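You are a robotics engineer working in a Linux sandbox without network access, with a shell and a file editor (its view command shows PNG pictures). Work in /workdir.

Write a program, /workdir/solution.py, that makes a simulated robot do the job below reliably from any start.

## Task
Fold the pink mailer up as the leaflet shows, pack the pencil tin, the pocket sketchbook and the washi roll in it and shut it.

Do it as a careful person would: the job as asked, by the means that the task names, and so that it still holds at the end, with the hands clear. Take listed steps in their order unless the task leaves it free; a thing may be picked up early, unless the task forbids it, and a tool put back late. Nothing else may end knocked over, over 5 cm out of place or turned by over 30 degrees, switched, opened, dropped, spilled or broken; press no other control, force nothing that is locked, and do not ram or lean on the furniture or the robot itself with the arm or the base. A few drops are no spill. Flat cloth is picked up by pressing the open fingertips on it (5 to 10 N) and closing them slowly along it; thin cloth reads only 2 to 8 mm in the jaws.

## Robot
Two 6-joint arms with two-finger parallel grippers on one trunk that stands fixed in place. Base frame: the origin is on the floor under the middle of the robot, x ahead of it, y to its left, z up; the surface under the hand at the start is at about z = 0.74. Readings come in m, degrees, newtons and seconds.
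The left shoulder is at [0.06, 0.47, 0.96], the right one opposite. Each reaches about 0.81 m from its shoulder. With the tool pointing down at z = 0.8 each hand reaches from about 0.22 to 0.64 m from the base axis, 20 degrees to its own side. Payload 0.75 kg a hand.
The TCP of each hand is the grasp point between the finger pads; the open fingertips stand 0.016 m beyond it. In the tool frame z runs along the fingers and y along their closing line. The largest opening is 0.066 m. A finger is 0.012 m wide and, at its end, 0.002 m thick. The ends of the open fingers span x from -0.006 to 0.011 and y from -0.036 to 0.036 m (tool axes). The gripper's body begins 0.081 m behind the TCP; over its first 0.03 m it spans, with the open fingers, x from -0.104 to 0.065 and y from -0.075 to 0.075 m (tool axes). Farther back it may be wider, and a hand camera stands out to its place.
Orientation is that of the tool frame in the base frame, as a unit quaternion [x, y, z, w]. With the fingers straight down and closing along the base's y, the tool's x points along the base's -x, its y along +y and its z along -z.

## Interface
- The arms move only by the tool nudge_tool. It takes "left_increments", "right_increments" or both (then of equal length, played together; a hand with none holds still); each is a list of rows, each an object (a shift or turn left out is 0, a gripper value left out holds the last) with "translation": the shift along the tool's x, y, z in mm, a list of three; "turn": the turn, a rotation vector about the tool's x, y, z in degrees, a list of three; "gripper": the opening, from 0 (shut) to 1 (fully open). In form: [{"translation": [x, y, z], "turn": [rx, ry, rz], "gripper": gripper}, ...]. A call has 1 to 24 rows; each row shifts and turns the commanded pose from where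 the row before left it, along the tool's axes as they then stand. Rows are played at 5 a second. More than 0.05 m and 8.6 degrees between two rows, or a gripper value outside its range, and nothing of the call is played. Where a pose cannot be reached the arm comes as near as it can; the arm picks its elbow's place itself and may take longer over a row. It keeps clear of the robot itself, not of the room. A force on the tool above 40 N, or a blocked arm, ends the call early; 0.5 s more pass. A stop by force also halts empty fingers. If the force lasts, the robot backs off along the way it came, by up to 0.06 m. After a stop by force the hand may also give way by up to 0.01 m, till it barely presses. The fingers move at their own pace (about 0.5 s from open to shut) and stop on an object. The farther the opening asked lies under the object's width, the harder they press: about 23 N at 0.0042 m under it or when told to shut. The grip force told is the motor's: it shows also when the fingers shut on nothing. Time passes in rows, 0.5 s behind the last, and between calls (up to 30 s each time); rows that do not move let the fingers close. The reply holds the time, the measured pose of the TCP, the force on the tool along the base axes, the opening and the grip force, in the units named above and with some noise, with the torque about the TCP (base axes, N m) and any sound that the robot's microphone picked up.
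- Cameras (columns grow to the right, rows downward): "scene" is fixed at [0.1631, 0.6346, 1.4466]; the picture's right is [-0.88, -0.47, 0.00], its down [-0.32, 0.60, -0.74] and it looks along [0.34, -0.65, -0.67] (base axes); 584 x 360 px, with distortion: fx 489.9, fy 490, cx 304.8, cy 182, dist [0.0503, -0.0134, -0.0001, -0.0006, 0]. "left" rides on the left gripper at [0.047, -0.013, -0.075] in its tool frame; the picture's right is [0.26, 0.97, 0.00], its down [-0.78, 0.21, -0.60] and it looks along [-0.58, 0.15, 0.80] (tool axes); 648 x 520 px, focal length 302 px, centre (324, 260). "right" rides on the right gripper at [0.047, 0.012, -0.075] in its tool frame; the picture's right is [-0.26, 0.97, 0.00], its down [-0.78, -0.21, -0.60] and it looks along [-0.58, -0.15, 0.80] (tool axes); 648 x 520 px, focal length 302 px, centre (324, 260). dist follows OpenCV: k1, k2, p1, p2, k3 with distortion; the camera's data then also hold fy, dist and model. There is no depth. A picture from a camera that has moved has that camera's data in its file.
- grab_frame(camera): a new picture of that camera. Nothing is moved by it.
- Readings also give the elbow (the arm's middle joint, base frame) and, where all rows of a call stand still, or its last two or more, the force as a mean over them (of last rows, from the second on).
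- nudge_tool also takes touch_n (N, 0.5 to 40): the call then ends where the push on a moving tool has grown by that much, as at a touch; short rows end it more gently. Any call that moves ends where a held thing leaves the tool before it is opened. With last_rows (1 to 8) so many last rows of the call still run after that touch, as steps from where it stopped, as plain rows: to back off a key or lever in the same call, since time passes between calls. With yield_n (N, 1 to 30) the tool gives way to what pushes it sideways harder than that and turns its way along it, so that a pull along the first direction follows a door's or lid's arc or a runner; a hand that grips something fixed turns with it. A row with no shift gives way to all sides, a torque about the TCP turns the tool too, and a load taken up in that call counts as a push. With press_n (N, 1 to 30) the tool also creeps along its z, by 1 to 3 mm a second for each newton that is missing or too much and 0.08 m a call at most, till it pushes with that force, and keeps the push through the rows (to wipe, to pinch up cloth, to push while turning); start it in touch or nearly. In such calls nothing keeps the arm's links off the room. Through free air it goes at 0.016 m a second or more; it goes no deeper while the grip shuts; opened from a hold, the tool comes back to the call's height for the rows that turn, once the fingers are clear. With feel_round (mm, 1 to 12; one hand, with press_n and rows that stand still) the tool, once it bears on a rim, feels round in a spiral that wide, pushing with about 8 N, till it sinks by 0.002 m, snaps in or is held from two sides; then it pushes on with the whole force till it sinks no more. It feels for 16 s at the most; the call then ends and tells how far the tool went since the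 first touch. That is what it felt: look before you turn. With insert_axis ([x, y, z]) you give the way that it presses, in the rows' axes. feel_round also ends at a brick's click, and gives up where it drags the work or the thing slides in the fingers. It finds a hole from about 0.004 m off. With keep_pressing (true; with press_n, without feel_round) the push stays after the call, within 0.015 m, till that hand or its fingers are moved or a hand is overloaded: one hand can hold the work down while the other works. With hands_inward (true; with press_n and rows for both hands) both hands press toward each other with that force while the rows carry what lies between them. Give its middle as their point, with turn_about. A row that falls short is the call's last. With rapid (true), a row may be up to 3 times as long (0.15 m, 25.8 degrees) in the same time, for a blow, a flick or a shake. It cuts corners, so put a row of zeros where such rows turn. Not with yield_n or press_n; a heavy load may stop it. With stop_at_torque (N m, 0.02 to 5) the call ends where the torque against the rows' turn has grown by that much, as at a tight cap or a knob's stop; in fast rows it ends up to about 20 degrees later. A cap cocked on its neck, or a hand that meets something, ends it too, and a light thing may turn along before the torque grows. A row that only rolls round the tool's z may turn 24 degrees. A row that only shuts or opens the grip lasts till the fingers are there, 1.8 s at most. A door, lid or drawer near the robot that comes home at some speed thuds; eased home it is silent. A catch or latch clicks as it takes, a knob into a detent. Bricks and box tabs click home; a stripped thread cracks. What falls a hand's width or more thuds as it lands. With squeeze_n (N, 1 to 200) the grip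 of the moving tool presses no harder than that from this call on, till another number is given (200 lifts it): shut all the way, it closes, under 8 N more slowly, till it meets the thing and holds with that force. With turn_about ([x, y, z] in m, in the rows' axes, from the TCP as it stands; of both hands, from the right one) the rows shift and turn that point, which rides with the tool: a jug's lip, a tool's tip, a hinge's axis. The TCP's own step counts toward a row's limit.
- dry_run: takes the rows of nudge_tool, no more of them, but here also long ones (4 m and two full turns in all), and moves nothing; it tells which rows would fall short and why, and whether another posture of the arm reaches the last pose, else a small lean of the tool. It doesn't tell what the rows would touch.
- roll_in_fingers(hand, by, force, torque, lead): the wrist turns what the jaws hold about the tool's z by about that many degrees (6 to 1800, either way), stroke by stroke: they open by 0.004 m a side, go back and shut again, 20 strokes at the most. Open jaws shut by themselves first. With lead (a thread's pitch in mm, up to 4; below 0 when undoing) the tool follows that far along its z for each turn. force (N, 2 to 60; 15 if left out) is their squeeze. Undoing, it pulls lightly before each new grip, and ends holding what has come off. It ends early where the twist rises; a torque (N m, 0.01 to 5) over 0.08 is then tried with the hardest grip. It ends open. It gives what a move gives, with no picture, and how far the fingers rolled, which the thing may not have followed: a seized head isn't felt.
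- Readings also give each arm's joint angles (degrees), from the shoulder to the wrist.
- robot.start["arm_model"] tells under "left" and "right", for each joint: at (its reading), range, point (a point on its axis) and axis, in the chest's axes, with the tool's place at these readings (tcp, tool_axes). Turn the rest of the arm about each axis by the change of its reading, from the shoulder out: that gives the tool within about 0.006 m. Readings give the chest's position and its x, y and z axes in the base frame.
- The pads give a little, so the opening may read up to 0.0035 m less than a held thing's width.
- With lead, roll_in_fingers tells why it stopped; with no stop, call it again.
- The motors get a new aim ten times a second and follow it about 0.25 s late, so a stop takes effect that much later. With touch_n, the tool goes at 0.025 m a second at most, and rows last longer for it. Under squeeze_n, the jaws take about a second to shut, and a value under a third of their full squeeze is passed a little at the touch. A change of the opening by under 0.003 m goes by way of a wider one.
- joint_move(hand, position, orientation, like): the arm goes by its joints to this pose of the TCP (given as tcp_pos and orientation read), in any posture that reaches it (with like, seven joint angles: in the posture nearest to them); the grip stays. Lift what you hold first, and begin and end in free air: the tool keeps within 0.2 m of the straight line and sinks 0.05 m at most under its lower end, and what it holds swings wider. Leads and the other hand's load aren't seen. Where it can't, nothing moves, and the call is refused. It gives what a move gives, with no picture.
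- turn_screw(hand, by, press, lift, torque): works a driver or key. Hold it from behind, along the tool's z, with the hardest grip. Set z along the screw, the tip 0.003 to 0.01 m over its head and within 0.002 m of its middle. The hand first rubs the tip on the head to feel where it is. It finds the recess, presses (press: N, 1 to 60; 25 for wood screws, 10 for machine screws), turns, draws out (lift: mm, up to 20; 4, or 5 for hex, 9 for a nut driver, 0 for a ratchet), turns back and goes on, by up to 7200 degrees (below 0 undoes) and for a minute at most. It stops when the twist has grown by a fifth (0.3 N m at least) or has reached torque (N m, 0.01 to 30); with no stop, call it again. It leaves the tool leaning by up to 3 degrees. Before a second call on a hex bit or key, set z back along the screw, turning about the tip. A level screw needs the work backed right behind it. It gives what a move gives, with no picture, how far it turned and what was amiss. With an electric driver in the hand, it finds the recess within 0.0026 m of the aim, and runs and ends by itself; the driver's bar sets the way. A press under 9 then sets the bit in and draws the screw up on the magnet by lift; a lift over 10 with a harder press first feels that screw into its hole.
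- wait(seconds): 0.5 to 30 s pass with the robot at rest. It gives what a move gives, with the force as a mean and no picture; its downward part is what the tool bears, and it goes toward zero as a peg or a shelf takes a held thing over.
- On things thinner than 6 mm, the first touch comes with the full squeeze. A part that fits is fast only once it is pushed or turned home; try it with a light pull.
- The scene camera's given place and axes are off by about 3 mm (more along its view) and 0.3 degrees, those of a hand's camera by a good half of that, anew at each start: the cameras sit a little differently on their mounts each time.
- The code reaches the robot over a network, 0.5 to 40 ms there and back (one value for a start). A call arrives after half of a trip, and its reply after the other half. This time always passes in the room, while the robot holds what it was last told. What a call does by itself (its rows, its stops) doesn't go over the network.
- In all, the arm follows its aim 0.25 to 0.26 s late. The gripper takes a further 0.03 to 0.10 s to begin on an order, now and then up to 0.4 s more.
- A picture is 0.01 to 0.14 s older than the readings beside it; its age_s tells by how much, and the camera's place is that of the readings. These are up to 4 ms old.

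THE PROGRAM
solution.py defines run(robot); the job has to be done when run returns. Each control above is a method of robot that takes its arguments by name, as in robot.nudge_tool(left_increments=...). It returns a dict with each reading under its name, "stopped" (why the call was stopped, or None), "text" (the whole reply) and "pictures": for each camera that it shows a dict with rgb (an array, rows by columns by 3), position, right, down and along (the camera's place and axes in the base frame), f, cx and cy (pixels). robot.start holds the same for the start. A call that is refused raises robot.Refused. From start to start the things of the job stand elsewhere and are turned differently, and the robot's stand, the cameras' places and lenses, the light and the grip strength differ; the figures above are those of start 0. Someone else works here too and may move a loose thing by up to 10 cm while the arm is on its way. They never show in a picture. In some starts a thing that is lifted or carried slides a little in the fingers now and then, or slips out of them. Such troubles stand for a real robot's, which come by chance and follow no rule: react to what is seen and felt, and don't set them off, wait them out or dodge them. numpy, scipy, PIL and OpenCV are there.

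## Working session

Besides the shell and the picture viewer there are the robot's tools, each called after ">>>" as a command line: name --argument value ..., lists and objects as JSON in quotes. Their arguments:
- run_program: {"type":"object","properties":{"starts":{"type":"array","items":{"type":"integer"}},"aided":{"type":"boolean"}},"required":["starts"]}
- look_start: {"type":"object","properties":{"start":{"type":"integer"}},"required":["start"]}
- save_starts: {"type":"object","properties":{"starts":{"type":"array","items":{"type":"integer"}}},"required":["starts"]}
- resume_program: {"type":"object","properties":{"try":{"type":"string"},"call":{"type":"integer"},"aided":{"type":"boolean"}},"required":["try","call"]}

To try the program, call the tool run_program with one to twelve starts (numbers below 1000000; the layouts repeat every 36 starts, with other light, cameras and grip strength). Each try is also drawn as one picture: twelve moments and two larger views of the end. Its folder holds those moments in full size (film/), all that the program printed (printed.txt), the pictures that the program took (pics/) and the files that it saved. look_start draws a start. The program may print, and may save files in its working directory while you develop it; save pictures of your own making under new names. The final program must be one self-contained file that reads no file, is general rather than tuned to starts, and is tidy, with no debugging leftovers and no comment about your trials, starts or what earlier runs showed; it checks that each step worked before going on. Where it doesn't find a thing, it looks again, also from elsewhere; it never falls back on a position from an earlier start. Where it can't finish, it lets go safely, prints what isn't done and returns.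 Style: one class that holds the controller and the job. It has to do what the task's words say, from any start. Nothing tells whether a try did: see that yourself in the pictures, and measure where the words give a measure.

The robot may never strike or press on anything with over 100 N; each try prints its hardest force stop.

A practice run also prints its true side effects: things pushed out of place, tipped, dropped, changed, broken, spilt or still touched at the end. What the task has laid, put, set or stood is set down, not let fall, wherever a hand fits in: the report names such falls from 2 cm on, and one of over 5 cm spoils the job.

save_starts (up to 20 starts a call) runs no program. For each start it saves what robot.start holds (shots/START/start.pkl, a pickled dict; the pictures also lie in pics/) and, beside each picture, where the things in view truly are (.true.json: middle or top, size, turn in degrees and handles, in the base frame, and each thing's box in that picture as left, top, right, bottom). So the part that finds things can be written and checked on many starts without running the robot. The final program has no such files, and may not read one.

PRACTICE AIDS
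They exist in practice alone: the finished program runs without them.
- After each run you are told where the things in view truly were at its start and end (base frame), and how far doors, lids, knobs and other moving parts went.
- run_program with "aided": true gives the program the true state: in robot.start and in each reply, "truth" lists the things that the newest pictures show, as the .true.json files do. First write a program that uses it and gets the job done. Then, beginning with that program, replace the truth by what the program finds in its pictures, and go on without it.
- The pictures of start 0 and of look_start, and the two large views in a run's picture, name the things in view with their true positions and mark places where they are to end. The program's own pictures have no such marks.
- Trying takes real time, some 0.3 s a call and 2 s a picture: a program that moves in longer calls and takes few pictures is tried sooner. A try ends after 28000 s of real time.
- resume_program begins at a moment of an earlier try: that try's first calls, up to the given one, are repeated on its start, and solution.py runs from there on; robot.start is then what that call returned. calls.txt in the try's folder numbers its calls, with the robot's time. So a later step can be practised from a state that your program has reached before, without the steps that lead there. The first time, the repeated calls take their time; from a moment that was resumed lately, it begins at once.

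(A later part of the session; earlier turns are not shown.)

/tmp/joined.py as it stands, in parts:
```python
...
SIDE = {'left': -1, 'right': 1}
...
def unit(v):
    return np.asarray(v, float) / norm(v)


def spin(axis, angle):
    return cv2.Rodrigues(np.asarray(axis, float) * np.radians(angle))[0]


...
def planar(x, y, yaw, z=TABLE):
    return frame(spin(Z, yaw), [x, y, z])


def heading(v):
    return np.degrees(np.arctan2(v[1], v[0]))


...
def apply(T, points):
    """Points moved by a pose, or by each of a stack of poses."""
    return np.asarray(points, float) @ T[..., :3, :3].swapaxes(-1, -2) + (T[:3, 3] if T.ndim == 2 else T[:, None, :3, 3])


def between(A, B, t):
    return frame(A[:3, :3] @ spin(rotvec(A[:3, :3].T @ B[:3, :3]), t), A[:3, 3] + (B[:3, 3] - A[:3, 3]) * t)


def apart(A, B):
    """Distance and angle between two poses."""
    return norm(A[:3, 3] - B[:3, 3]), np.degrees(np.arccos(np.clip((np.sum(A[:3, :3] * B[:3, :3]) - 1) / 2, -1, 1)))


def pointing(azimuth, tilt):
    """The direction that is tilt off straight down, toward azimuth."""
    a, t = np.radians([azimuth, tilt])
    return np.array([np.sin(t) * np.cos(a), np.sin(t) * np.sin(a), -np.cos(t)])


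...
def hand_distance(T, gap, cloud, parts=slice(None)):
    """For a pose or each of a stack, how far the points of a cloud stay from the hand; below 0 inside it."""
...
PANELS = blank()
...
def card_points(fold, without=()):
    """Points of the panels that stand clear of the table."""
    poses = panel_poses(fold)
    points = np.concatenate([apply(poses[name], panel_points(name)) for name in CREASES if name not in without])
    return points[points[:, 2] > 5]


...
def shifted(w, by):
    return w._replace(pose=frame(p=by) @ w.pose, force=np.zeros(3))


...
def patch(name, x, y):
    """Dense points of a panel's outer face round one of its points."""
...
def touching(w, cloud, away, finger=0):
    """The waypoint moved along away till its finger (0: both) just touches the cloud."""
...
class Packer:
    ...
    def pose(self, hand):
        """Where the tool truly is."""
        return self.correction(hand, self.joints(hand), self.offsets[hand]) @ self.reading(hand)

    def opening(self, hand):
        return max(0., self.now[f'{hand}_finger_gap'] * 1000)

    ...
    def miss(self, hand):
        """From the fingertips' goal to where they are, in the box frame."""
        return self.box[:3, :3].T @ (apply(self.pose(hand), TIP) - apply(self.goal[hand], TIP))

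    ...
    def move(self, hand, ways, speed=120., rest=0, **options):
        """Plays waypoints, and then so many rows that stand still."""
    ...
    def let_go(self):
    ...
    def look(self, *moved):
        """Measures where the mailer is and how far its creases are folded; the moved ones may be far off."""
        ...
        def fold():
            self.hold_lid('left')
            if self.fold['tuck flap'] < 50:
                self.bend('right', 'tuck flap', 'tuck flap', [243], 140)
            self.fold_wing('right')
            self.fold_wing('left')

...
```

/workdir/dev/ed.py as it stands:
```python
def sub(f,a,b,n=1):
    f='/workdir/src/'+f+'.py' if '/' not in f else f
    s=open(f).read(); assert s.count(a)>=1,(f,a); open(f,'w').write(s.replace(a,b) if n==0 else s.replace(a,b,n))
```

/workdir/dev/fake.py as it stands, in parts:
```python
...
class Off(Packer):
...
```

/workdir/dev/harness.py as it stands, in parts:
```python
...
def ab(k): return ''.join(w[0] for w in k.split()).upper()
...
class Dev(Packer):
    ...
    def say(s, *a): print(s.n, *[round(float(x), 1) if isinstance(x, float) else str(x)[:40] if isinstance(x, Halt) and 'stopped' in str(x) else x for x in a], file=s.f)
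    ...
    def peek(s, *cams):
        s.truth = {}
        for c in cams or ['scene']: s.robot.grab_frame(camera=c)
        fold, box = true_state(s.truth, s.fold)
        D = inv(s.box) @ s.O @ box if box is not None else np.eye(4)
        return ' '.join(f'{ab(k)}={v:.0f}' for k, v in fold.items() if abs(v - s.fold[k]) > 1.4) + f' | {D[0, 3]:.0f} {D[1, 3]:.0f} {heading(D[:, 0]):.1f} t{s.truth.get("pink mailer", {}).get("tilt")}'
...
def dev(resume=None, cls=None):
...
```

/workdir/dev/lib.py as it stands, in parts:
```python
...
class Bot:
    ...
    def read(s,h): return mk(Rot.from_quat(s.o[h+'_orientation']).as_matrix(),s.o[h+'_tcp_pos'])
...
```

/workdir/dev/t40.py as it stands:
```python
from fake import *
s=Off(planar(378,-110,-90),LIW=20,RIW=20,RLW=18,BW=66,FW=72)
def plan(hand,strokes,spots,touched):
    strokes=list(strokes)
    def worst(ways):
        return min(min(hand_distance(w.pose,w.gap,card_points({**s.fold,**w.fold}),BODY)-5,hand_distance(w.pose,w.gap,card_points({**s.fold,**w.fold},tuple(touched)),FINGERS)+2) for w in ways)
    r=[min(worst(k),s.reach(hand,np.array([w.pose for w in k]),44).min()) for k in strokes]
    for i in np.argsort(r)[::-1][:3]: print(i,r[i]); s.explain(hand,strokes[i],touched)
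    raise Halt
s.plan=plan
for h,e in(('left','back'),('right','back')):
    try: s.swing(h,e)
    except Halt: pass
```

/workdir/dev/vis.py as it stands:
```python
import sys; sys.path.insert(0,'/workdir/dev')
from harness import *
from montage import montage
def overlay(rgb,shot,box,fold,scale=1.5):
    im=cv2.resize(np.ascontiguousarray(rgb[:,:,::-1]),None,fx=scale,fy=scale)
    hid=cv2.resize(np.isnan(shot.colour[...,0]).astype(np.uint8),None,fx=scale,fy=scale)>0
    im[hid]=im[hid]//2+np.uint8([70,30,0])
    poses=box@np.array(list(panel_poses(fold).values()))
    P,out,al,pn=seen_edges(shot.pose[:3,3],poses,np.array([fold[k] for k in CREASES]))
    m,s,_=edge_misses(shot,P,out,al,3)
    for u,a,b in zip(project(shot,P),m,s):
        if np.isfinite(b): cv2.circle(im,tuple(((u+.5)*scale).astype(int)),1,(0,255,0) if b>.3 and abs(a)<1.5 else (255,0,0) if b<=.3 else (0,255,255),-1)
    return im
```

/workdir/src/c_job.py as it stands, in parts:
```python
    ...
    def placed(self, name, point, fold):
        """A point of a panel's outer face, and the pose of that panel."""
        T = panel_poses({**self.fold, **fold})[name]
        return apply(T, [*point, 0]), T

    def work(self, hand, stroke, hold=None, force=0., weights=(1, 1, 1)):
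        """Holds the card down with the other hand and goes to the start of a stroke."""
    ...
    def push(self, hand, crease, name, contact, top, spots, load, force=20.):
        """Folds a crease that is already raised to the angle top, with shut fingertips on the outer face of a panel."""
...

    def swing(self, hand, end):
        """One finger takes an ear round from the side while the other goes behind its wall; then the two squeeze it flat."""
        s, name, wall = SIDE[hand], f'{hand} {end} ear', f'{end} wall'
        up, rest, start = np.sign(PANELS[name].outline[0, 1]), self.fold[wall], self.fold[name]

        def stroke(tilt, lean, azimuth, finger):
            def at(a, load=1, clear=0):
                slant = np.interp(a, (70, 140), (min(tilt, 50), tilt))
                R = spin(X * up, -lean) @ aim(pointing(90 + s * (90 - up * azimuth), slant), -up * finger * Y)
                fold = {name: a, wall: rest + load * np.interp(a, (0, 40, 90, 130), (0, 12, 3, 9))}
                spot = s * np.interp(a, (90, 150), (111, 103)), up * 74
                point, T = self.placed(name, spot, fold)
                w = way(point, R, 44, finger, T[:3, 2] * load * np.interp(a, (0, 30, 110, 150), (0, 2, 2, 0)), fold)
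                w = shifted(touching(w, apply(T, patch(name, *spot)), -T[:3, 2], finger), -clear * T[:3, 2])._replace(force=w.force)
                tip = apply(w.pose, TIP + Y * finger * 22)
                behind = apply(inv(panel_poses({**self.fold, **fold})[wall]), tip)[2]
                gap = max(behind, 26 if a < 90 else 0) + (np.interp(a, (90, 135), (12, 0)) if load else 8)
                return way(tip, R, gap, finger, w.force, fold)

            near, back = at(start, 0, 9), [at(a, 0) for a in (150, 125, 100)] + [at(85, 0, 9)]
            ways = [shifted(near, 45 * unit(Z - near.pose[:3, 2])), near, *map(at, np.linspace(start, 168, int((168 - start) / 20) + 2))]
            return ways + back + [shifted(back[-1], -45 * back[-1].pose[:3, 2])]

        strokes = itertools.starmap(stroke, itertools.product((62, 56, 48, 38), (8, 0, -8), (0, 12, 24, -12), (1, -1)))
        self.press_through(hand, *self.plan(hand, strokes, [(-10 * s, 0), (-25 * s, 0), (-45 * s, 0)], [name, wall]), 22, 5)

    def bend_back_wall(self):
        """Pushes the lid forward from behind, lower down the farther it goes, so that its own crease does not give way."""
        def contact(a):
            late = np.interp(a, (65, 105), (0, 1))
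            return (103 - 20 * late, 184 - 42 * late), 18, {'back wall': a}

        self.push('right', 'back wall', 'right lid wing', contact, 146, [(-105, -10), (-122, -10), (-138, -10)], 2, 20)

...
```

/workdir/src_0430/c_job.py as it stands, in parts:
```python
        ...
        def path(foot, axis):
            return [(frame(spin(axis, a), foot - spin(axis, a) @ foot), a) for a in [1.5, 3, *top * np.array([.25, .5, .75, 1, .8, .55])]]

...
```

>>> resume_program --try "087_start25" --call 193 --aided true

```text
start 25: the program ran to its end; ended at 513 s after 90 calls; force stops 1, the hardest at 40 N; side effects: none; picture: runs/091_start25/film.png
truly, at the start (base frame, m): pink mailer middle [0.337, -0.049, 0.741], turned -84.0 degrees; pencil tin middle [0.524, 0.239, 0.754], turned -85.0 degrees; pink mailer inside top [0.341, -0.049, 0.743], turned -84.0 degrees; pocket sketchbook middle [0.37, 0.239, 0.754], turned -6.0 degrees; washi roll middle [0.448, 0.239, 0.754], turned -90.0 degrees; pink mailer back wall middle [0.419, -0.041, 0.741], turned to -0.0 degrees (shut 90.0, open 0.0); pink mailer front wall middle [0.254, -0.058, 0.741], turned to 0.0 degrees (shut 90.0, open 0.0); pink mailer left outer wall middle [0.325, 0.065, 0.741], turned to -0.0 degrees (shut 90.0, open 0.0); pink mailer right outer wall middle [0.348, -0.164, 0.741], turned to -0.0 degrees (shut 90.0, open 0.0); pink mailer left back ear middle [0.408, 0.061, 0.741], turned to 0.0 degrees (shut 90.0, open 0.0); pink mailer right back ear middle [0.428, -0.143, 0.741], turned to 0.0 degrees (shut 90.0, open 0.0); pink mailer left front ear middle [0.245, 0.044, 0.741], turned to -0.0 degrees (shut 90.0, open 0.0); pink mailer right front ear middle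 [0.266, -0.16, 0.741], turned to -0.0 degrees (shut 90.0, open 0.0); order board middle [0.448, 0.239, 0.745], turned -90.0 degrees; pink mailer left wall top middle [0.322, 0.1, 0.741], turned to -0.0 degrees (shut 90.0, open 0.0); pink mailer lid middle [0.5, -0.033, 0.741], turned to -0.0 degrees (shut 90.0, open 0.0)
truly, at the end (base frame, m): pink mailer middle [0.388, -0.135, 0.741], turned -98.0 degrees; pink mailer inside top [0.392, -0.136, 0.743], turned -98.0 degrees; pocket sketchbook middle [0.37, 0.24, 0.754], turned -6.0 degrees; washi roll middle [0.448, 0.24, 0.754], turned -90.0 degrees; pink mailer right lid wing middle [0.505, -0.246, 0.822], turned to 13.2 degrees (shut 90.0, open 0.0); pink mailer right front ear middle [0.337, -0.208, 0.778], turned to 93.3 degrees (shut 90.0, open 0.0); pink mailer right inner wall middle [0.364, -0.316, 0.751], turned to 16.3 degrees (shut 90.0, open 0.0); pink mailer right back ear middle [0.448, -0.247, 0.762], turned to -1.1 degrees (shut 90.0, open 0.0); pink mailer right wall top middle [0.368, -0.284, 0.742], turned to 0.7 degrees (shut 90.0, open 0.0); pink mailer right outer wall middle [0.373, -0.249, 0.742], turned to 0.0 degrees (shut 90.0, open 0.0); pink mailer left front ear middle [0.343, -0.026, 0.771], turned to 7.1 degrees (shut 90.0, open 0.0); pink mailer left back ear middle [0.458, -0.059, 0.778], turned to 76.1 degrees (shut 90.0, open 0.0); pink mailer left lid wing middle [0.534, -0.059, 0.818], turned to 0.4 degrees (shut 90.0, open 0.0); pink mailer lid middle [0.522, -0.153, 0.818], turned to -0.2 degrees (shut 90.0, open 0.0); pink mailer front wall middle [0.326, -0.127, 0.771], turned to 68.6 degrees (shut 90.0, open 0.0); pink mailer left outer wall middle [0.404, -0.021,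 0.742], turned to 0.1 degrees (shut 90.0, open 0.0)
truly, parts that move: pink mailer back wall turns from 90 (shut) to 0 (open) degrees: -0 at the start, -0 to 67 on the way, 42.7 at the end; pink mailer front wall turns from 90 (shut) to 0 (open) degrees: 0 at the start, 0 to 98.7 on the way, 68.6 at the end; pink mailer left outer wall turns from 90 (shut) to 0 (open) degrees: -0 at the start, -0 to 0.1 on the way, 0.1 at the end; pink mailer right outer wall turns from 90 (shut) to 0 (open) degrees: -0 at the start, -0 to 0.8 on the way, 0 at the end; pink mailer left back ear turns from 90 (shut) to 0 (open) degrees: 0 at the start, -1.1 to 146.4 on the way, 76.1 at the end; pink mailer right back ear turns from 90 (shut) to 0 (open) degrees: 0 at the start, -1.2 to 0 on the way, -1.1 at the end; pink mailer left front ear turns from 90 (shut) to 0 (open) degrees: -0 at the start, -0.7 to 16.3 on the way, 7.1 at the end; pink mailer right front ear turns from 90 (shut) to 0 (open) degrees: -0 at the start, -0.7 to 172 on the way, 93.3 at the end
```

```bash
cd /workdir; ./o 091 | cut -c1-150
```

```text
193 MARK STAGE fold the ears in 0s
193 MARK folding the left front ear 0s
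201 pressed [1.3 -1.6 -0.6] [5.9 9.2 0.7]
209 LOOK 1023/1133 (383,-111,-95) d(5,9,-5) FW=72 LFE=88(!7) err -0.5 -0.4 0.1
209 MARK folding the right front ear 25s
221 pressed [3.4 2.5 -3. ] [-0.8 0.1 -1.8]
229 LOOK 1068/1190 (384,-110,-95) d(-0,1,0) FW=69 LFE=87(!7) RFE=94 err -0.5 0.3 0.3
229 MARK folding the left back ear 60s
241 pressed [-17.1 14.2 -5. ] [-0.4 1.4 0.7]
242 STOP row 3 (right hand): the force on the tool passed its limit at 40 N (the re
242 TROUBLE stopped in row 3 (right hand): the force
251 LOOK 986/1101 (387,-134,-97) d(23,5,-2) BW=47 LFE=83(!7) LBE=69 err -1.1 0.3 -0.4
251 MARK folding the left back ear 100s
260 pressed [-7.2 8.2 3.1] [0.6 1.7 1. ]
268 LOOK 1003/1087 (389,-133,-97) d(-2,2,-0) BW=42 LFE=85(!7) LBE=77 err -0.7 0.1 0.1
268 MARK folding the right back ear 124s
268 TROUBLE no room for the hands
273 LOOK 1001/1096 (389,-133,-97) d(0,-0,0) BW=42 LFE=85(!7) RBE=-1 err -0.6 -0.1 0.1
273 MARK folding the right back ear 129s
273 TROUBLE no room for the hands
278 LOOK 1002/1093 (389,-133,-97) d(0,0,0) BW=42 LFE=84(!7) RBE=-1 err -0.6 -0.0 0.1
278 MARK folding the right back ear 134s
278 TROUBLE no room for the hands
283 LOOK 1002/1095 (389,-133,-97) d(-0,0,-0) BW=42 LFE=87(!7) RBE=-1 err -0.7 0.1 0.1
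283 HALT folding the right back ear: no room for the hands
283 MARK end 139s
```

```bash
cd /workdir; cat dev/show.py; cat >> dev/harness.py <<'E'

class Stepping(Dev):
    cams = ('scene',)
    def press_through(s, hand, ways, hold, force, back):
        s.work(hand, ways, hold, force)
        for w in ways[2:]:
            s.move(hand, [w], 70); s.fold.update(w.fold)
            s.say('W', {ab(k): round(v) for k, v in w.fold.items()}, round(w.gap), round(s.opening(hand)), s.miss(hand), s.peek(*[hand if c == 'hand' else c for c in s.cams]))
E
cat > solution.py <<'E'
import sys; sys.path.insert(0,'/workdir/dev')
from harness import *
Stepping.cams=('scene','hand')
def job(s):
    s.swing('left','front'); s.let_go(); s.look('left front ear')
    s.swing('left','back')
run=dev(('087_start25',193),Stepping)(job)
E
```

```text
from vis import *
# show.py RUN cols scale n,n,n [o] : o = overlay the state that followed
log=read_log(sys.argv[1])
ns=[int(x) for x in sys.argv[4].split(',')] if sys.argv[4]!='all' else [r['n'] for r in log]
rs=[r for r in log if r['n'] in ns]
ims=[np.ascontiguousarray(picture(r)['rgb'][:,:,::-1]) for r in rs]
montage(ims,int(sys.argv[2]),'/workdir/view/a.png',float(sys.argv[3]),[f"{r['n']} {r['cam']}" for r in rs])
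if len(sys.argv)>5: print(' '.join(f"{r['n']}{r['cam'][0]}" for r in log))
```

>>> resume_program --try "087_start25" --call 193 --aided true

```text
start 25: the program ran to its end; ended at 435 s after 112 calls; force stops 0; side effects: parcel is still touched; picture: runs/092_start25/film.png
truly, at the start (base frame, m): pink mailer middle [0.337, -0.049, 0.741], turned -84.0 degrees; pencil tin middle [0.524, 0.239, 0.754], turned -85.0 degrees; pink mailer inside top [0.341, -0.049, 0.743], turned -84.0 degrees; pocket sketchbook middle [0.37, 0.239, 0.754], turned -6.0 degrees; washi roll middle [0.448, 0.239, 0.754], turned -90.0 degrees; pink mailer back wall middle [0.419, -0.041, 0.741], turned to -0.0 degrees (shut 90.0, open 0.0); pink mailer front wall middle [0.254, -0.058, 0.741], turned to 0.0 degrees (shut 90.0, open 0.0); pink mailer left outer wall middle [0.325, 0.065, 0.741], turned to -0.0 degrees (shut 90.0, open 0.0); pink mailer right outer wall middle [0.348, -0.164, 0.741], turned to -0.0 degrees (shut 90.0, open 0.0); pink mailer left back ear middle [0.408, 0.061, 0.741], turned to 0.0 degrees (shut 90.0, open 0.0); pink mailer right back ear middle [0.428, -0.143, 0.741], turned to 0.0 degrees (shut 90.0, open 0.0); pink mailer left front ear middle [0.245, 0.044, 0.741], turned to -0.0 degrees (shut 90.0, open 0.0); pink mailer right front ear middle [0.266, -0.16, 0.741], turned to -0.0 degrees (shut 90.0, open 0.0); order board middle [0.448, 0.239, 0.745], turned -90.0 degrees; pink mailer left wall top middle [0.322, 0.1, 0.741], turned to -0.0 degrees (shut 90.0, open 0.0); pink mailer lid middle [0.5, -0.033, 0.741], turned to -0.0 degrees (shut 90.0, open 0.0)
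truly, at the end (base frame, m): pink mailer middle [0.384, -0.111, 0.741], turned -96.0 degrees; pencil tin middle [0.524, 0.24, 0.754], turned -85.0 degrees; pink mailer inside top [0.388, -0.111, 0.743], turned -96.0 degrees; pocket sketchbook middle [0.37, 0.24, 0.754], turned -6.0 degrees; washi roll middle [0.448, 0.24, 0.754], turned -90.0 degrees; pink mailer front wall middle [0.323, -0.104, 0.771], turned to 72.5 degrees (shut 90.0, open 0.0); pink mailer left back ear middle [0.449, -0.031, 0.778], turned to 74.0 degrees (shut 90.0, open 0.0); pink mailer back wall middle [0.456, -0.119, 0.765], turned to 46.8 degrees (shut 90.0, open 0.0); pink mailer left inner wall middle [0.403, 0.07, 0.752], turned to 19.3 degrees (shut 90.0, open 0.0); pink mailer left wall top middle [0.399, 0.038, 0.742], turned to 1.1 degrees (shut 90.0, open 0.0); pink mailer left outer wall middle [0.396, 0.004, 0.742], turned to 0.1 degrees (shut 90.0, open 0.0); pink mailer right outer wall middle [0.372, -0.225, 0.742], turned to 0.5 degrees (shut 90.0, open 0.0); pink mailer right front ear middle [0.313, -0.206, 0.77], turned to -0.7 degrees (shut 90.0, open 0.0); pink mailer left lid wing middle [0.522, -0.03, 0.824], turned to 0.4 degrees (shut 90.0, open 0.0); pink mailer left front ear middle [0.337, -0.003, 0.771], turned to 8.0 degrees (shut 90.0, open 0.0); pink mailer right back ear middle [0.445, -0.22, 0.763], turned to -1.1 degrees (shut 90.0, open 0.0)
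truly, parts that move: pink mailer back wall turns from 90 (shut) to 0 (open) degrees: -0 at the start, -0 to 85.2 on the way, 46.8 at the end; pink mailer front wall turns from 90 (shut) to 0 (open) degrees: 0 at the start, 0 to 104 on the way, 72.5 at the end; pink mailer left outer wall turns from 90 (shut) to 0 (open) degrees: -0 at the start, -3.1 to 0.1 on the way, 0.1 at the end; pink mailer right outer wall turns from 90 (shut) to 0 (open) degrees: -0 at the start, -0 to 1.4 on the way, 0.5 at the end; pink mailer left back ear turns from 90 (shut) to 0 (open) degrees: 0 at the start, -1.1 to 138.9 on the way, 74 at the end; pink mailer right back ear turns from 90 (shut) to 0 (open) degrees: 0 at the start, -1.2 to 0 on the way, -1.1 at the end; pink mailer left front ear turns from 90 (shut) to 0 (open) degrees: -0 at the start, -0.7 to 20.8 on the way, 8 at the end; pink mailer right front ear turns from 90 (shut) to 0 (open) degrees: -0 at the start, -0.7 to -0 on the way, -0.7 at the end
```

```bash
cd /workdir; ./o 092 | cut -c1-150
```

```text
203 W {'LFE': -1, 'FW': 72} 38 38 [1.9 -0.3 0.1] LFE=2 | -1 1 -0.2 t0
206 W {'LFE': 18, 'FW': 78} 38 38 [1.5 1.5 -0.1] FW=86 LFE=12 | -1 1 -0.2 t0
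209 W {'LFE': 37, 'FW': 83} 38 37 [0.4 -1.3 -1.2] FW=97 LFE=20 | -1 1 -0.2 t0
212 W {'LFE': 56, 'FW': 81} 38 36 [-1.4 -2.7 -3.5] FW=103 LFE=21 LOW=-3 LWT=2 | 0 3 -1.7 t1
215 W {'LFE': 74, 'FW': 78} 42 40 [-3.3 -2.2 -5. ] FW=103 LFE=21 LOW=-3 LWT=2 | 2 7 -3.8 t1
218 W {'LFE': 93, 'FW': 76} 44 39 [-1.7 -6.5 -4.4] FW=104 LFE=21 LOW=-3 LWT=3 | 3 7 -3.9 t1
221 W {'LFE': 112, 'FW': 78} 35 33 [1. -10.6 -4.1] FW=104 LFE=20 LOW=-3 LWT=2 | 3 8 -4.3 t1
224 W {'LFE': 131, 'FW': 81} 25 22 [0.3 -8.7 -3.2] FW=104 LFE=20 LOW=-3 LWT=2 | 4 8 -4.7 t1
227 W {'LFE': 149, 'FW': 81} 16 14 [-0.7 -2.8 -2.9] FW=104 LFE=20 LOW=-3 LWT=2 | 4 8 -4.7 t1
230 W {'LFE': 168, 'FW': 81} 8 8 [-0.4 -1.7 -2.8] FW=101 LFE=19 LOW=-1 LWT=2 | 4 8 -4.7 t0
233 W {'LFE': 150, 'FW': 72} 23 22 [2.2 -6.2 -3.5] FW=97 LFE=14 | 4 9 -5.3 t0
236 W {'LFE': 125, 'FW': 72} 33 32 [4.9 -12.3 -3.8] FW=99 LFE=16 | 4 9 -5.3 t0
239 W {'LFE': 100, 'FW': 72} 40 39 [5.9 -13.8 -2.6] FW=100 LFE=15 | 4 9 -5.3 t0
242 W {'LFE': 85, 'FW': 72} 39 39 [1.3 -2.8 -1.2] FW=98 LFE=15 | 4 9 -5.3 t0
245 W {'LFE': 85, 'FW': 72} 39 40 [-0.1 1.1 -1.7] LFE=8 | 4 9 -5.3 t0
252 LOOK 1023/1131 (383,-109,-95) d(4,9,-5) LFE=89(!8) err -0.9 -0.5 0.4
263 W {'LBE': -1, 'BW': 66} 38 38 [-2.8 0. -2.5] | -0 1 -0.2 t0
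266 W {'LBE': 18, 'BW': 71} 38 38 [0. -2.2 -2.9] BW=81 LBE=12 | -0 1 -0.2 t0
269 W {'LBE': 37, 'BW': 77} 38 38 [3. -5.3 -2.4] BW=85 | -0 1 -0.2 t0
272 W {'LBE': 55, 'BW': 75} 38 38 [2.4 -5.8 -3. ] BW=85 LFE=8 | -0 1 -0.2 t0
275 W {'LBE': 74, 'BW': 71} 42 42 [1.5 -2.9 -0.8] BW=74 LFE=8 LBE=78 | -0 1 -0.2 t0
278 W {'LBE': 93, 'BW': 69} 44 42 [1.7 -2.8 0.2] LFE=8 LBE=96 | -0 1 -0.2 t0
281 W {'LBE': 112, 'BW': 72} 35 36 [-1.3 -0. -0.1] BW=68 LFE=8 LBE=109 | -0 1 -0.2 t0
284 W {'LBE': 130, 'BW': 75} 24 24 [-8.3 5.8 -1.9] BW=55 LFE=8 LBE=113 | -0 1 -0.2 t0
287 W {'LBE': 149, 'BW': 75} 15 15 [-9.7 9. -2.2] BW=45 LFE=8 LBE=134 | -0 1 -0.2 t0
290 W {'LBE': 168, 'BW': 75} 8 8 [-12. 9.4 -2.3] BW=35 L=0 LFE=8 LBE=139 | -0 1 -0.2 t0
293 W {'LBE': 150, 'BW': 66} 22 22 [-4.9 1.8 -3.2] BW=32 L=-0 LFE=8 LBE=127 | -0 1 -0.2 t0
296 W {'LBE': 125, 'BW': 66} 33 33 [-2.9 -0. -3. ] BW=40 LFE=8 LBE=113 | -0 1 -0.3 t0
299 W {'LBE': 100, 'BW': 66} 39 40 [-0.8 -2. -3.1] BW=46 LFE=8 LBE=97 | -0 1 -0.3 t0
302 W {'LBE': 85, 'BW': 66} 39 40 [-1.7 -0.6 -3.6] BW=47 LFE=8 LBE=74 | -0 1 -0.3 t0
305 W {'LBE': 85, 'BW': 66} 39 40 [-1.1 -2.3 -4. ] BW=47 LFE=8 LBE=74 | -0 1 -0.3 t0
305 MARK end 140s
```

```bash
cd /workdir; ./o 087_start25 | grep -E "BW|back wall" | cut -c1-130; ./o 087_start25 178 186 | cut -c1-150; grep -n -A8 "def raise_walls" src_bak_090/d_steps.py >/dev/null; cd dev; python show.py 092 4 .6 211,212,283,284,286,287,289,290
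```

```text
40 MARK STAGE raise the front and back walls 72s
110 MARK folding the back wall 164s
128 LOOK 861/924 (336,-109,-89) d(2,-2,-2) BW=44 L=2 err -0.7 -0.2 0.0
171 MARK folding the back wall 260s
193 LOOK 1036/1086 (374,-106,-90) d(-0,0,-0) BW=66 L=2 RLW=13 err -0.8 0.3 0.5
178 . r 9 F [-7.9 0.4 2. ] ask [0. 0. 0.] tip [165.9 181.1 119.8] miss [1.7 0.8 0.9] gap 43.9 bias [-0. -0.2 -0. ]
179 . r 2 F [8.3 1.1 -4. ] ask [0. 0. 0.] tip [126.9 166.2 106. ] miss [-0.8 -2.2 -1.9] gap 43.9 bias [-0. -0.1 -0. ]
180 . r 1 F [0. 0.4 -2.3] ask [0. 0. 0.] tip [127.5 169.2 108.7] miss [-0.1 0.8 0.8] gap 43.9 bias [-0. -0.1 -0. ]
181 . r 8 F [0.4 -0.4 1.4] ask [0. 0. 0.] tip [51.2 144.7 85.3] miss [1.2 1.7 0.9] gap 43.9 bias [-0. -0.1 -0. ]
182 . r 6 F [-1.4 0.1 1.5] ask [0. 0. 0.] tip [51.4 143.9 82.9] miss [1.4 0.9 -1.5] gap 2.3 bias [-0. -0.1 -0. ]
182 pinched 2.3 [1.4 0.9 -1.5]
183 . r 23 F [0.8 -2.8 5.2] ask [0. 0. 0.] tip [51.9 -43. 78.8] miss [1.9 3.6 2.3] gap 2.3 bias [-0. -0.1 -0. ]
183 bent 2.3 [1.9 3.6 2.3]
184 . r 16 F [-4.7 -2. 1.3] ask [0. 0. 0.] tip [51.1 88. 119.5] miss [1.1 1.5 -0.4] gap 2.2 bias [-0. -0.1 -0. ]
185 . r 3 F [-0.5 -0.8 -0.5] ask [0. 0. 0.] tip [51. 88.1 119.6] miss [1. 1.6 -0.3] gap 36.2 bias [-0. -0.1 -0. ]
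186 . r 5 F [-0.2 0.2 -3.5] ask [0. 0. 0.] tip [157.2 100.6 165.9] miss [2.1 1.3 1. ] gap 36.2 bias [-0. -0.1 -0. ]
```

View /workdir/view/a.png

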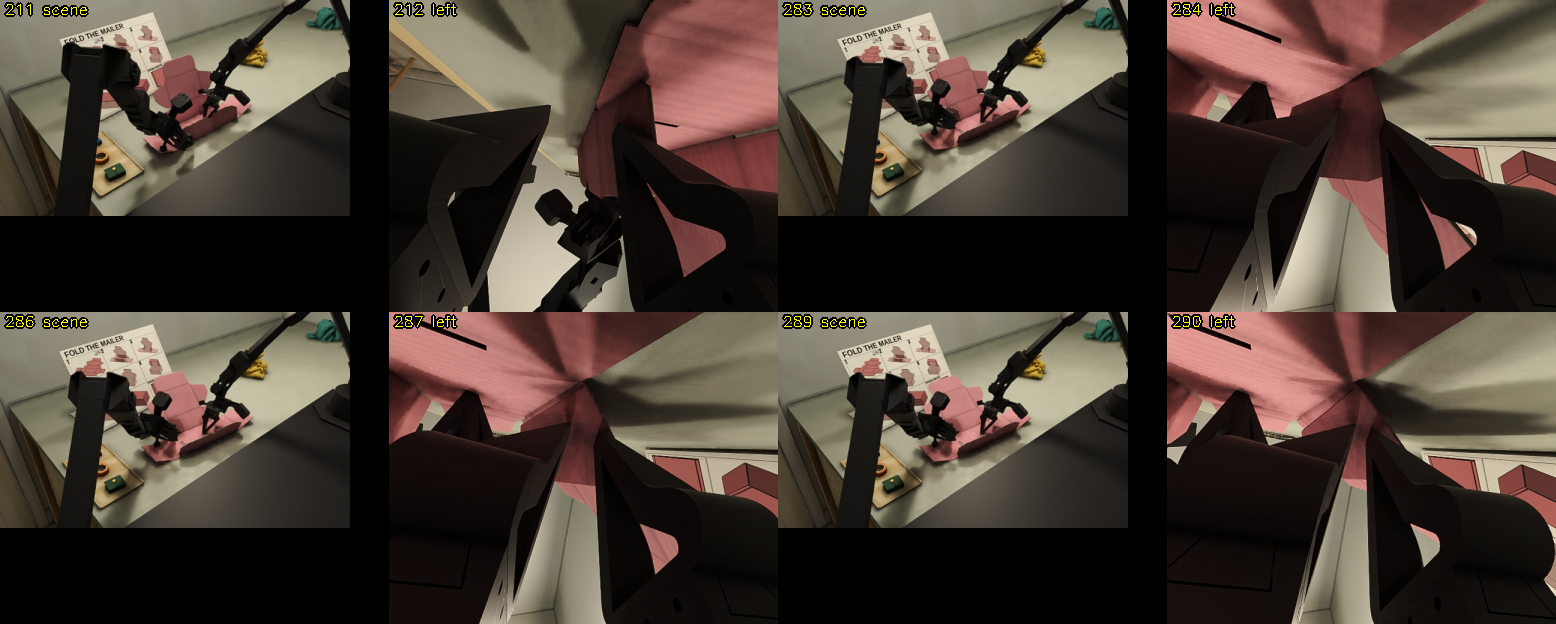

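```bash
cd /workdir/dev; python - <<'E'
from ed import sub
t=open('/workdir/src/c_job.py').read()
a=t.index('    def swing(self'); b=t.index('    def bend_back_wall')
t=t[:a]+'''    def swing(self, hand, end):
        """One finger takes an ear round, low down so that its wall does not give way; the other goes behind that, and the two squeeze."""
        s, name, wall = SIDE[hand], f'{hand} {end} ear', f'{end} wall'
        up, rest, start = np.sign(PANELS[name].outline[0, 1]), self.fold[wall], self.fold[name]

        def stroke(tilt, lean, azimuth, finger):
            def at(a, load=1, clear=0):
                slant, turn = np.interp(a, (70, 140), (min(tilt, 46), tilt)), np.interp(a, (20, 90), (min(0, azimuth), azimuth))
                R = spin(X * up, -lean) @ aim(pointing(90 + s * (90 - up * turn), slant), -up * finger * Y)
                fold = {name: a, wall: rest + load * np.interp(a, (0, 30, 90, 140, 168), (0, 12, 2, 0, 10))}
                spot = s * np.interp(a, (20, 90, 150), (119, 114, 104)), up * np.interp(a, (90, 150), (65, 69))
                point, T = self.placed(name, spot, fold)
                w = touching(way(point, R), apply(T, patch(name, *spot)), -T[:3, 2], finger)
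                tip, backing = apply(w.pose, TIP) - clear * T[:3, 2], self.placed(wall, (0, 0), fold)[1]
                behind = touching(w, apply(backing, patch(wall, 70 * s, 75 * up)), -finger * R[:, 1], -finger)
                gap = apart(w.pose, behind.pose)[0] + np.interp(a, (125, 150), (10, 0)) + 8 * (not load) if a > 115 else 50
                return way(tip, R, gap, finger, T[:3, 2] * load * np.interp(a, (0, 30, 130, 150), (0, 2, 2, 0)), fold)

            near, back = at(start, 0, 9), [at(a, 0) for a in (150, 125, 100)] + [at(85, 0, 9)]
            ways = [shifted(near, 45 * unit(Z - near.pose[:3, 2])), near, *map(at, np.linspace(start, 168, int((168 - start) / 18) + 2))]
            return ways + back + [shifted(back[-1], -45 * back[-1].pose[:3, 2])]

        strokes = itertools.starmap(stroke, itertools.product((54, 60, 46, 36), (8, 0, 16), (0, 12, -12), (1, -1)))
        self.press_through(hand, *self.plan(hand, strokes, [(-10 * s, 0), (-25 * s, 0), (-45 * s, 0)], [name, wall]), 22, 5)

'''+t[b:]
open('/workdir/src/c_job.py','w').write(t)
E
python t40.py | cut -c1-220 | head -4; python feas.py earlf,earlb,earrf,earrb "[(378,-110,-90),(360,-110,-90),(350,-50,-90),(378,-220,-90)]"
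```

```text
21 -3.327178955078125
    13:reach1 2:reach1 5:reach1 10:BLIW 8:BLIW 5:BLIW 9:BLLW 6:FLLW 1:FLLW -1:FLLW -1:FLLW -1:BLLW -3:BLLW -1:FLLW -0:BLLW 1:FLLW 9:BLIW 20:reach4 [ 72. -10. -69.] [ 74.   5. -67.] [-0.7 -0.1 -0.7]
27 -5.697643280029297
    17:reach1 8:reach1 11:reach1 9:BLIW 8:BLIW 5:BLIW 9:FLLW 2:FLLW -1:FLLW -6:FLLW -5:FLLW -3:FLLW -2:FLLW -5:FLLW -3:FLLW 0:FLLW 7:FLLW 14:reach4 [ 72.   0. -69.] [ 74.  15. -66.] [-0.7  0.  -0.7]
['earlf', 'earlb', 'earrf', 'earrb'] ['1.4', '1.4', '1.1', '1.3']
378 -110 -90 : 4 | -3 | 3 | -2
360 -110 -90 : X | -3 | X | -2
350 -50 -90 : X | -3 | X | -2
378 -220 -90 : 4 | X | 1 | -2
```

```bash
cd /workdir; for r in 068 069 070; do echo == $r; grep -v -E '^[0-9]+ (\.|travel|tool|room|MARK)' runs/${r}_start29/out.txt | cut -c1-150 | tail -12; done
```

```text
== 068
328 force right [-2.7 -6.6 31.2]
330 pinched 2.3 [ 0.3 -0.7  1.8] LFE=88 LBE=66 LOW=-1 LWT=14 LIW=14 RFE=65 RBE=62 ROW=3 | -1 2 -1.4 t3 [-0.7, 13.7, 13.7] tab 210.5 31.17 86.2 -
331 force right [-1.9 -4.8 28.5]
335 released 2.4 [0.5 0.1 3. ] FW=83 BW=75 LBE=66 LOW=-1 LWT=14 LIW=14 RFE=63 RBE=59 ROW=1 | 0 3 -1.0 t5 [-0.7, 13.7, 13.7] tab 210.5 31.17 82.6 75.4
339 press 0 7 [  1.9  -6.  -14.3] FW=81 BW=75 LBE=66 LOW=-1 LWT=14 LIW=14 RFE=63 RBE=59 | 1 4 -1.0 t6 [-0.7, 13.7, 13.7] tab 210.5 31.17 81.3 75.2
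345 press -3 7 [  1.6  -6.2 -15.1] FW=81 BW=75 LBE=66 LOW=-1 LWT=14 LIW=14 RFE=63 RBE=59 | 1 4 -1.0 t6 [-0.7, 13.7, 13.7] tab 210.5 31.17 80.7 75.1
349 press 3 7 [  1.6  -6.8 -14.3] FW=80 BW=75 LBE=66 LOW=-1 LWT=14 LIW=14 RFE=63 RBE=59 | 2 4 -1.1 t7 [-0.7, 13.7, 13.7] tab 210.5 31.17 80.4 75.0
356 press -1 7 [  1.8  -4.5 -14.9] FW=80 BW=75 LBE=66 LOW=-1 LWT=14 LIW=14 RFE=63 RBE=59 | 2 4 -0.7 t7 [-0.7, 13.7, 13.7] tab 210.5 31.17 79.9 75.0
360 press -6 7 [  3.4  -4.  -13.4] FW=80 BW=75 LBE=66 LOW=-1 LWT=14 LIW=14 RFE=63 RBE=59 | 2 4 -0.7 t7 [-0.7, 13.7, 13.7] tab 210.5 31.17 79.6 74.9
364 press 6 7 [  0.5  -8.4 -15.6] FW=79 BW=75 LBE=66 LOW=-1 LWT=14 LIW=14 RFE=63 RBE=59 | 2 4 -0.7 t7 [-0.7, 13.7, 13.7] tab 210.5 31.17 79.4 74.9
368 False
371 LOOK FW=79 BW=74 L=-48 LFE=76 LBE=66 LWT=14 LIW=14 RFE=69 RBE=59 RLW=13 ROW=5 RIW=14 [401.4 -50.6] -89.7 0
== 069
336 force right [-3.2 -3.8 29.4]
337 force right [-3.3 -4.1 29.1]
339 pinched 2.0 [1.4 0.7 0.3] LBE=64 LOW=8 LWT=1 | -0 1 -0.3 t0 ?
344 released 2.3 [2.3 0.6 2.6] BW=76 LFE=94 LBE=64 LOW=17 LWT=1 LIW=14 RFE=74 RBE=74 | -2 0 0.1 t2 [17.2, 0.9, 14.4] tab 204.3 56.87 81.4 75.6
348 press 0 7 [  2.4  -6.1 -13.3] FW=81 BW=76 L=-52 LFE=94 LBE=64 LOW=17 LWT=1 LIW=14 RFE=74 RBE=74 | -1 1 0.3 t3 [17.3, 0.9, 14.4] tab 204.2 57.08 80
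354 press -3 7 [  0.6  -6.9 -12.8] FW=80 BW=75 L=-52 LFE=93 LBE=64 LOW=17 LWT=1 LIW=14 RFE=74 RBE=74 | -0 1 0.3 t3 [17.3, 0.9, 14.4] tab 204.2 57.08 8
358 press 3 7 [  1.2  -6.7 -13.5] FW=80 BW=75 L=-52 LFE=93 LBE=64 LOW=17 LWT=1 LIW=14 RFE=74 RBE=74 | -0 1 0.4 t4 [17.3, 0.9, 14.4] tab 204.2 57.08 79
363 press -1 7 [  2.1  -5.9 -13. ] FW=80 BW=75 L=-52 LFE=93 LBE=64 LOW=17 LWT=1 LIW=14 RFE=74 RBE=74 | 0 1 0.7 t4 [17.3, 0.9, 14.4] tab 204.2 57.08 79
368 press -6 7 [  0.6  -6.4 -11.9] FW=79 BW=75 L=-52 LFE=93 LBE=64 LOW=17 LWT=1 LIW=14 RFE=74 RBE=74 | 0 1 0.4 t4 [17.3, 0.9, 14.4] tab 204.2 57.08 79
372 press 6 7 [  0.8  -6.7 -14.4] FW=79 BW=75 L=-52 LFE=93 LBE=64 LOW=17 LWT=1 LIW=14 RFE=74 RBE=74 | 1 1 0.4 t4 [17.3, 0.9, 14.4] tab 204.2 57.08 79.
376 False
379 LOOK FW=79 BW=74 L=-52 LFE=76 LBE=64 LOW=17 LIW=14 RFE?81 RBE?85 RLW=13 RIW?15 [397.5 -50.6] -87.5 0
== 070
316 force right [-2.7 -4.  29.1]
317 force right [-3.1 -3.6 29.3]
318 force right [-3.  -4.8 29.3]
319 force right [-2.7 -4.3 29.4]
320 pressed [ 1.7 -8.4 -0.7] [1.5 1.7 0.5] FW=66 BW=62 LFE=168 LBE=81 | -0 0 0.0 t0
321 force right [-3.5 -3.6 29.8]
326 LOOK FW=69 BW=62 L=6 LFE=88 LBE=81 LIW=11 RFE=74 RBE=74 RLW=18 RIW?14 [394.6 -51.6] -88.7 0
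326 hold 6 [-10.   0.   4.] [ 40.7   0.  -91.4]
337 pressed [-0.4  1.4  0.3] [-2.2  2.7 -1.5] BW=57 RBE=161 | 0 0 0.0 t0
338 hold 6 [-10.   0.   4.] [ 40.7   0.  -91.4]
349 pressed [ 0.7 -4.7 -1.3] [-0.8 -0.7 -1.9] FW=66 RFE=172 RBE=84 | 0 -0 -0.2 t0
355 LOOK FW=69 BW=62 L=6 LFE=88 LBE=81 LIW?11 RFE=90 RBE=84 RLW?18 RIW=14 [394.6 -51.8] -88.7 0
```

```bash
cd /workdir; cat > solution.py <<'E'
import sys; sys.path.insert(0,'/workdir/dev')
from harness import *
def swing(self, hand, end, top):
    name, s = f'{hand} {end} ear', SIDE[hand]
    y, low = np.sign(PANELS[name].outline[0, 1]), 51.5 + 12 / np.sin(np.radians(self.fold[f'{end} wall']))
    def contact(a):
        late = np.interp(a, (45, 85), (0, 1))
        return (s * (115 + 3 * late), y * (low + 0 * late)), 16 , {name: a}
    self.push(hand, name, name, contact, top, [(-10 * s, 0), (-25 * s, 0), (-45 * s, 0)], 1.5, 22)
def job(s):
    swing(s,'left','front',165); s.let_go(); s.look('left front ear')
    swing(s,'left','back',165)
run=dev(('087_start25',193),Stepping)(job)
E
```

```text
(no output)
```

>>> resume_program --try "087_start25" --call 193 --aided true

```text
start 25: the program ran to its end; ended at 435 s after 90 calls; force stops 0; side effects: parcel is still touched; picture: runs/093_start25/film.png
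truly, at the start (base frame, m): pink mailer middle [0.337, -0.049, 0.741], turned -84.0 degrees; pencil tin middle [0.524, 0.239, 0.754], turned -85.0 degrees; pink mailer inside top [0.341, -0.049, 0.743], turned -84.0 degrees; pocket sketchbook middle [0.37, 0.239, 0.754], turned -6.0 degrees; washi roll middle [0.448, 0.239, 0.754], turned -90.0 degrees; pink mailer back wall middle [0.419, -0.041, 0.741], turned to -0.0 degrees (shut 90.0, open 0.0); pink mailer front wall middle [0.254, -0.058, 0.741], turned to 0.0 degrees (shut 90.0, open 0.0); pink mailer left outer wall middle [0.325, 0.065, 0.741], turned to -0.0 degrees (shut 90.0, open 0.0); pink mailer right outer wall middle [0.348, -0.164, 0.741], turned to -0.0 degrees (shut 90.0, open 0.0); pink mailer left back ear middle [0.408, 0.061, 0.741], turned to 0.0 degrees (shut 90.0, open 0.0); pink mailer right back ear middle [0.428, -0.143, 0.741], turned to 0.0 degrees (shut 90.0, open 0.0); pink mailer left front ear middle [0.245, 0.044, 0.741], turned to -0.0 degrees (shut 90.0, open 0.0); pink mailer right front ear middle [0.266, -0.16, 0.741], turned to -0.0 degrees (shut 90.0, open 0.0); order board middle [0.448, 0.239, 0.745], turned -90.0 degrees; pink mailer left wall top middle [0.322, 0.1, 0.741], turned to -0.0 degrees (shut 90.0, open 0.0); pink mailer lid middle [0.5, -0.033, 0.741], turned to -0.0 degrees (shut 90.0, open 0.0)
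truly, at the end (base frame, m): pink mailer middle [0.38, -0.109, 0.741], turned -95.0 degrees; pink mailer inside top [0.384, -0.109, 0.743], turned -95.0 degrees; pocket sketchbook middle [0.37, 0.24, 0.754], turned -6.0 degrees; washi roll middle [0.448, 0.24, 0.754], turned -90.0 degrees; pink mailer left back ear middle [0.433, -0.027, 0.778], turned to 75.1 degrees (shut 90.0, open 0.0); pink mailer left front ear middle [0.342, -0.023, 0.778], turned to 82.2 degrees (shut 90.0, open 0.0); pink mailer front wall middle [0.314, -0.104, 0.769], turned to 62.9 degrees (shut 90.0, open 0.0); pink mailer left outer wall middle [0.389, 0.006, 0.741], turned to 0.0 degrees (shut 90.0, open 0.0); pink mailer back wall middle [0.446, -0.114, 0.769], turned to 61.6 degrees (shut 90.0, open 0.0); pink mailer left wall top middle [0.392, 0.04, 0.742], turned to 1.1 degrees (shut 90.0, open 0.0); pink mailer left inner wall middle [0.395, 0.072, 0.752], turned to 19.3 degrees (shut 90.0, open 0.0); pink mailer right outer wall middle [0.371, -0.224, 0.742], turned to 0.1 degrees (shut 90.0, open 0.0); pink mailer left lid wing middle [0.473, -0.033, 0.85], turned to 59.9 degrees (shut 90.0, open 0.0); pink mailer right front ear middle [0.306, -0.206, 0.768], turned to -0.7 degrees (shut 90.0, open 0.0); pink mailer right back ear middle [0.437, -0.217, 0.768], turned to -1.1 degrees (shut 90.0, open 0.0); pink mailer right wall top middle [0.368, -0.258, 0.742], turned to 0.7 degrees (shut 90.0, open 0.0)
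truly, parts that move: pink mailer back wall turns from 90 (shut) to 0 (open) degrees: -0 at the start, -0 to 83.1 on the way, 61.6 at the end; pink mailer front wall turns from 90 (shut) to 0 (open) degrees: 0 at the start, 0 to 87.7 on the way, 62.9 at the end; pink mailer left outer wall turns from 90 (shut) to 0 (open) degrees: -0 at the start, -0 to 0.1 on the way, 0 at the end; pink mailer right outer wall turns from 90 (shut) to 0 (open) degrees: -0 at the start, -0 to 0.1 on the way, 0.1 at the end; pink mailer left back ear turns from 90 (shut) to 0 (open) degrees: 0 at the start, -1.1 to 149.2 on the way, 75.1 at the end; pink mailer right back ear turns from 90 (shut) to 0 (open) degrees: 0 at the start, -1.2 to 0 on the way, -1.1 at the end; pink mailer left front ear turns from 90 (shut) to 0 (open) degrees: -0 at the start, -0.7 to 162.6 on the way, 82.2 at the end; pink mailer right front ear turns from 90 (shut) to 0 (open) degrees: -0 at the start, -0.7 to -0 on the way, -0.7 at the end
```

```bash
cd /workdir; ./o 093 | cut -c1-150
```

```text
202 W {'LFE': -1} 0 0 [-1.4 4.5 -0.5] FW=76 LFE=9 | -0 0 -0.2 t0
204 W {'LFE': 16} 0 0 [-0.3 4.1 0.6] FW=88 LFE=11 | -0 0 -0.2 t0
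206 W {'LFE': 32} 0 0 [-0.2 2.7 0.7] FW=76 | -0 0 -0.2 t0
208 W {'LFE': 49} 0 0 [1.6 0.5 0.7] | -0 0 -0.2 t0
210 W {'LFE': 66} 0 0 [1. 0.1 1. ] | -0 0 -0.2 t0
212 W {'LFE': 82} 0 0 [0.2 -1.5 0.8] LFE=80 | -0 0 -0.2 t0
214 W {'LFE': 99} 0 0 [1.1 0.1 0.7] | -0 0 -0.2 t0
216 W {'LFE': 115} 0 0 [2.4 -0.8 1.1] FW=68 | -0 0 -0.2 t0
218 W {'LFE': 132} 0 0 [1.8 -2.5 0.8] FW=67 | -0 0 -0.2 t0
220 W {'LFE': 148} 0 0 [0.5 -2.4 1. ] FW=65 LFE=146 | -0 0 -0.2 t0
222 W {'LFE': 165} 0 0 [1.1 -2.7 -0.4] FW=64 LFE=163 | -0 0 -0.2 t0
224 W {'LFE': 148} 0 0 [-0.8 3.7 0.2] FW=63 LFE=138 | -0 0 -0.2 t0
226 W {'LFE': 132} 0 0 [-1.4 2.1 -2.2] FW=63 LFE=125 | -0 0 -0.2 t0
228 W {'LFE': 115} 0 0 [-1. 0.9 -1.6] FW=63 LFE=110 | -0 0 -0.2 t0
230 W {'LFE': 99} 0 0 [-0.6 0. -1.7] FW=63 LFE=95 | -0 0 -0.2 t0
232 W {'LFE': 82} 0 0 [0. -0.4 -2.3] FW=63 | -0 0 -0.2 t0
234 W {'LFE': 82} 0 0 [0.4 -0.2 -1.4] FW=63 | -0 0 -0.2 t0
241 LOOK 1098/1138 (374,-105,-90) d(-1,0,0) FW=63 LFE=83 err -0.3 -0.5 0.6
251 W {'LBE': -1} 0 0 [-0.2 -3.9 -2.8] LBE=5 | -1 1 -0.3 t0
253 W {'LBE': 16} 0 0 [-0.9 -1.9 -3.2] BW=68 | -1 1 -0.3 t0
255 W {'LBE': 32} 0 0 [-1.7 -1.1 -4.3] BW=72 LBE=28 | -1 1 -0.3 t0
257 W {'LBE': 49} 0 0 [0. -2.3 -3.4] BW=70 LBE=47 | -1 1 -0.3 t0
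259 W {'LBE': 65} 0 0 [0.3 4.4 -0.2] BW=83 LBE=64 | -1 1 -0.3 t0
261 W {'LBE': 82} 0 0 [-11.4 13.7 -3. ] BW=81 LBE=64 | -1 1 -0.3 t0
263 W {'LBE': 99} 0 0 [-5.5 7.7 -0.9] BW=77 LBE=85 LLW=74 | 2 6 -4.3 t0
265 W {'LBE': 115} 0 0 [-7.3 10.8 -0. ] BW=74 LBE=100 LLW=90 | 2 6 -4.3 t0
267 W {'LBE': 132} 0 0 [-5.2 8.8 -0.6] BW=72 LBE=119 LLW=114 | 2 6 -4.3 t0
269 W {'LBE': 148} 0 0 [-4.9 7.2 -0.5] BW=64 LBE=131 LLW=71 | 2 6 -4.3 t0
271 W {'LBE': 165} 0 0 [-2.9 5.3 0.1] BW=63 LBE=149 LLW=60 | 2 6 -4.3 t0
273 W {'LBE': 148} 0 0 [-3.1 4.1 -4.1] BW=63 LBE=132 LLW=60 | 2 6 -4.3 t0
275 W {'LBE': 132} 0 0 [-2. 2.4 -4.1] BW=63 LBE=119 LLW=60 | 2 6 -4.3 t0
277 W {'LBE': 115} 0 0 [-0.8 0.3 -4.7] BW=62 LBE=99 LLW=60 | 2 6 -4.3 t0
279 W {'LBE': 99} 0 0 [-1.1 0.2 -3.4] BW=62 LBE=76 LLW=60 | 2 6 -4.3 t0
281 W {'LBE': 82} 0 0 [-0.4 1. -3.2] BW=62 LBE=75 LLW=60 | 2 6 -4.3 t0
283 W {'LBE': 82} 0 0 [0.3 0.4 -3.2] BW=62 LBE=75 LLW=60 | 2 6 -4.3 t0
283 MARK end 157s
```

```bash
cd /workdir/dev; python - <<'E'
from ed import sub
t=open('/workdir/src/c_job.py').read()
a=t.index('    def swing(self'); b=t.index('    def bend_back_wall')
open('/workdir/dev/swing2.txt','w').write(t[a:b])
t=t[:a]+'''    def swing(self, hand, end):
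        """Pushes an ear round its upright crease, low down so that its wall does not give way."""
        name, wall, s = f'{hand} {end} ear', f'{end} wall', SIDE[hand]
        y = np.sign(PANELS[name].outline[0, 1]) * (51.5 + 12 / np.sin(np.radians(self.fold[wall])))

        def contact(a):
            return (s * 117, y), 16, {name: a, wall: self.fold[wall] + np.interp(a, (0, 16, 60, 160), (0, 8, 2, -6))}

        self.push(hand, name, name, contact, 164, [(-10 * s, 0), (-25 * s, 0), (-45 * s, 0)], 1.5, 22)

'''+t[b:]
open('/workdir/src/c_job.py','w').write(t)
E
cat > t41.py <<'E'
from fake import *
def pt(hand,ways,hold,f,b):
    ws=ways[2:-b]; out=[]
    for a,c in zip(ws,ws[1:]):
        r=[]
        for t in 0,.33,.67:
            T=between(a.pose,c.pose,t); f={**s.fold,**a.fold}
            r.append(min(hand_distance(T,0,card_points({**f,'back wall':f['back wall']+d},tuple(k for k in a.fold if 'ear' in k))) for d in(0,12)))
        z=a.pose[:3,2]
        out.append('%.0f/%.0f/%.0f:%.0f'%(heading(z),np.degrees(np.arccos(-z[2])),apart(a.pose,c.pose)[1],min(r)))
    print(hand,' '.join(out))
for y in -110,-180:
  s=Off(planar(378,y,-90),LIW=20,RIW=20,RLW=18,BW=66,FW=72); s.press_through=pt; s.quiet+=('hold',)
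  for h in HANDS:
    for e in('front','back'): s.swing(h,e)
E
time python t41.py
```

```text
left 0/37/0:15 -0/37/0:18 -0/37/0:21 -0/37/0:20 -0/37/0:20 -0/37/0:18 0/37/0:20 0/37/26:11 -12/46/0:7 -12/46/0:12
left -12/46/0:12 -12/46/18:9 0/37/36:6 0/37/0:4 0/37/0:8 -0/37/25:1 12/28/20:-3 24/28/17:-1 36/28/0:1 36/28/0:-3
right 156/46/0:24 156/46/0:17 156/46/0:17 156/46/0:20 156/46/0:19 156/46/31:14 168/46/12:7 180/46/0:5 180/46/0:10 -180/46/12:11
right -168/46/0:12 -168/46/12:11 180/46/12:10 168/46/0:13 168/46/28:13 168/46/0:13 168/46/0:6 168/46/12:6 156/46/0:9 156/46/0:4
left 0/37/0:18 -0/37/0:18 -0/37/0:22 -0/37/0:23 -0/37/0:20 -0/37/0:17 0/37/0:20 0/37/0:17 0/37/0:12 0/37/0:5
left 0/46/0:9 -0/46/0:9 0/46/0:3 0/46/28:5 -0/46/0:1 0/46/39:-2 12/37/21:-3 24/37/0:3 24/37/0:0 24/37/0:-2
right 156/46/0:24 156/46/0:17 156/46/0:17 156/46/0:20 156/46/0:19 156/46/0:18 156/46/12:18 168/46/31:9 180/46/0:10 -180/46/12:11
right -168/46/0:12 -168/46/12:11 180/46/0:11 180/46/0:10 180/46/0:12 180/46/12:10 168/46/12:11 156/46/0:6 156/46/12:5 144/46/0:0
real	0m15.966s
user	0m14.280s
sys	0m1.272s
```

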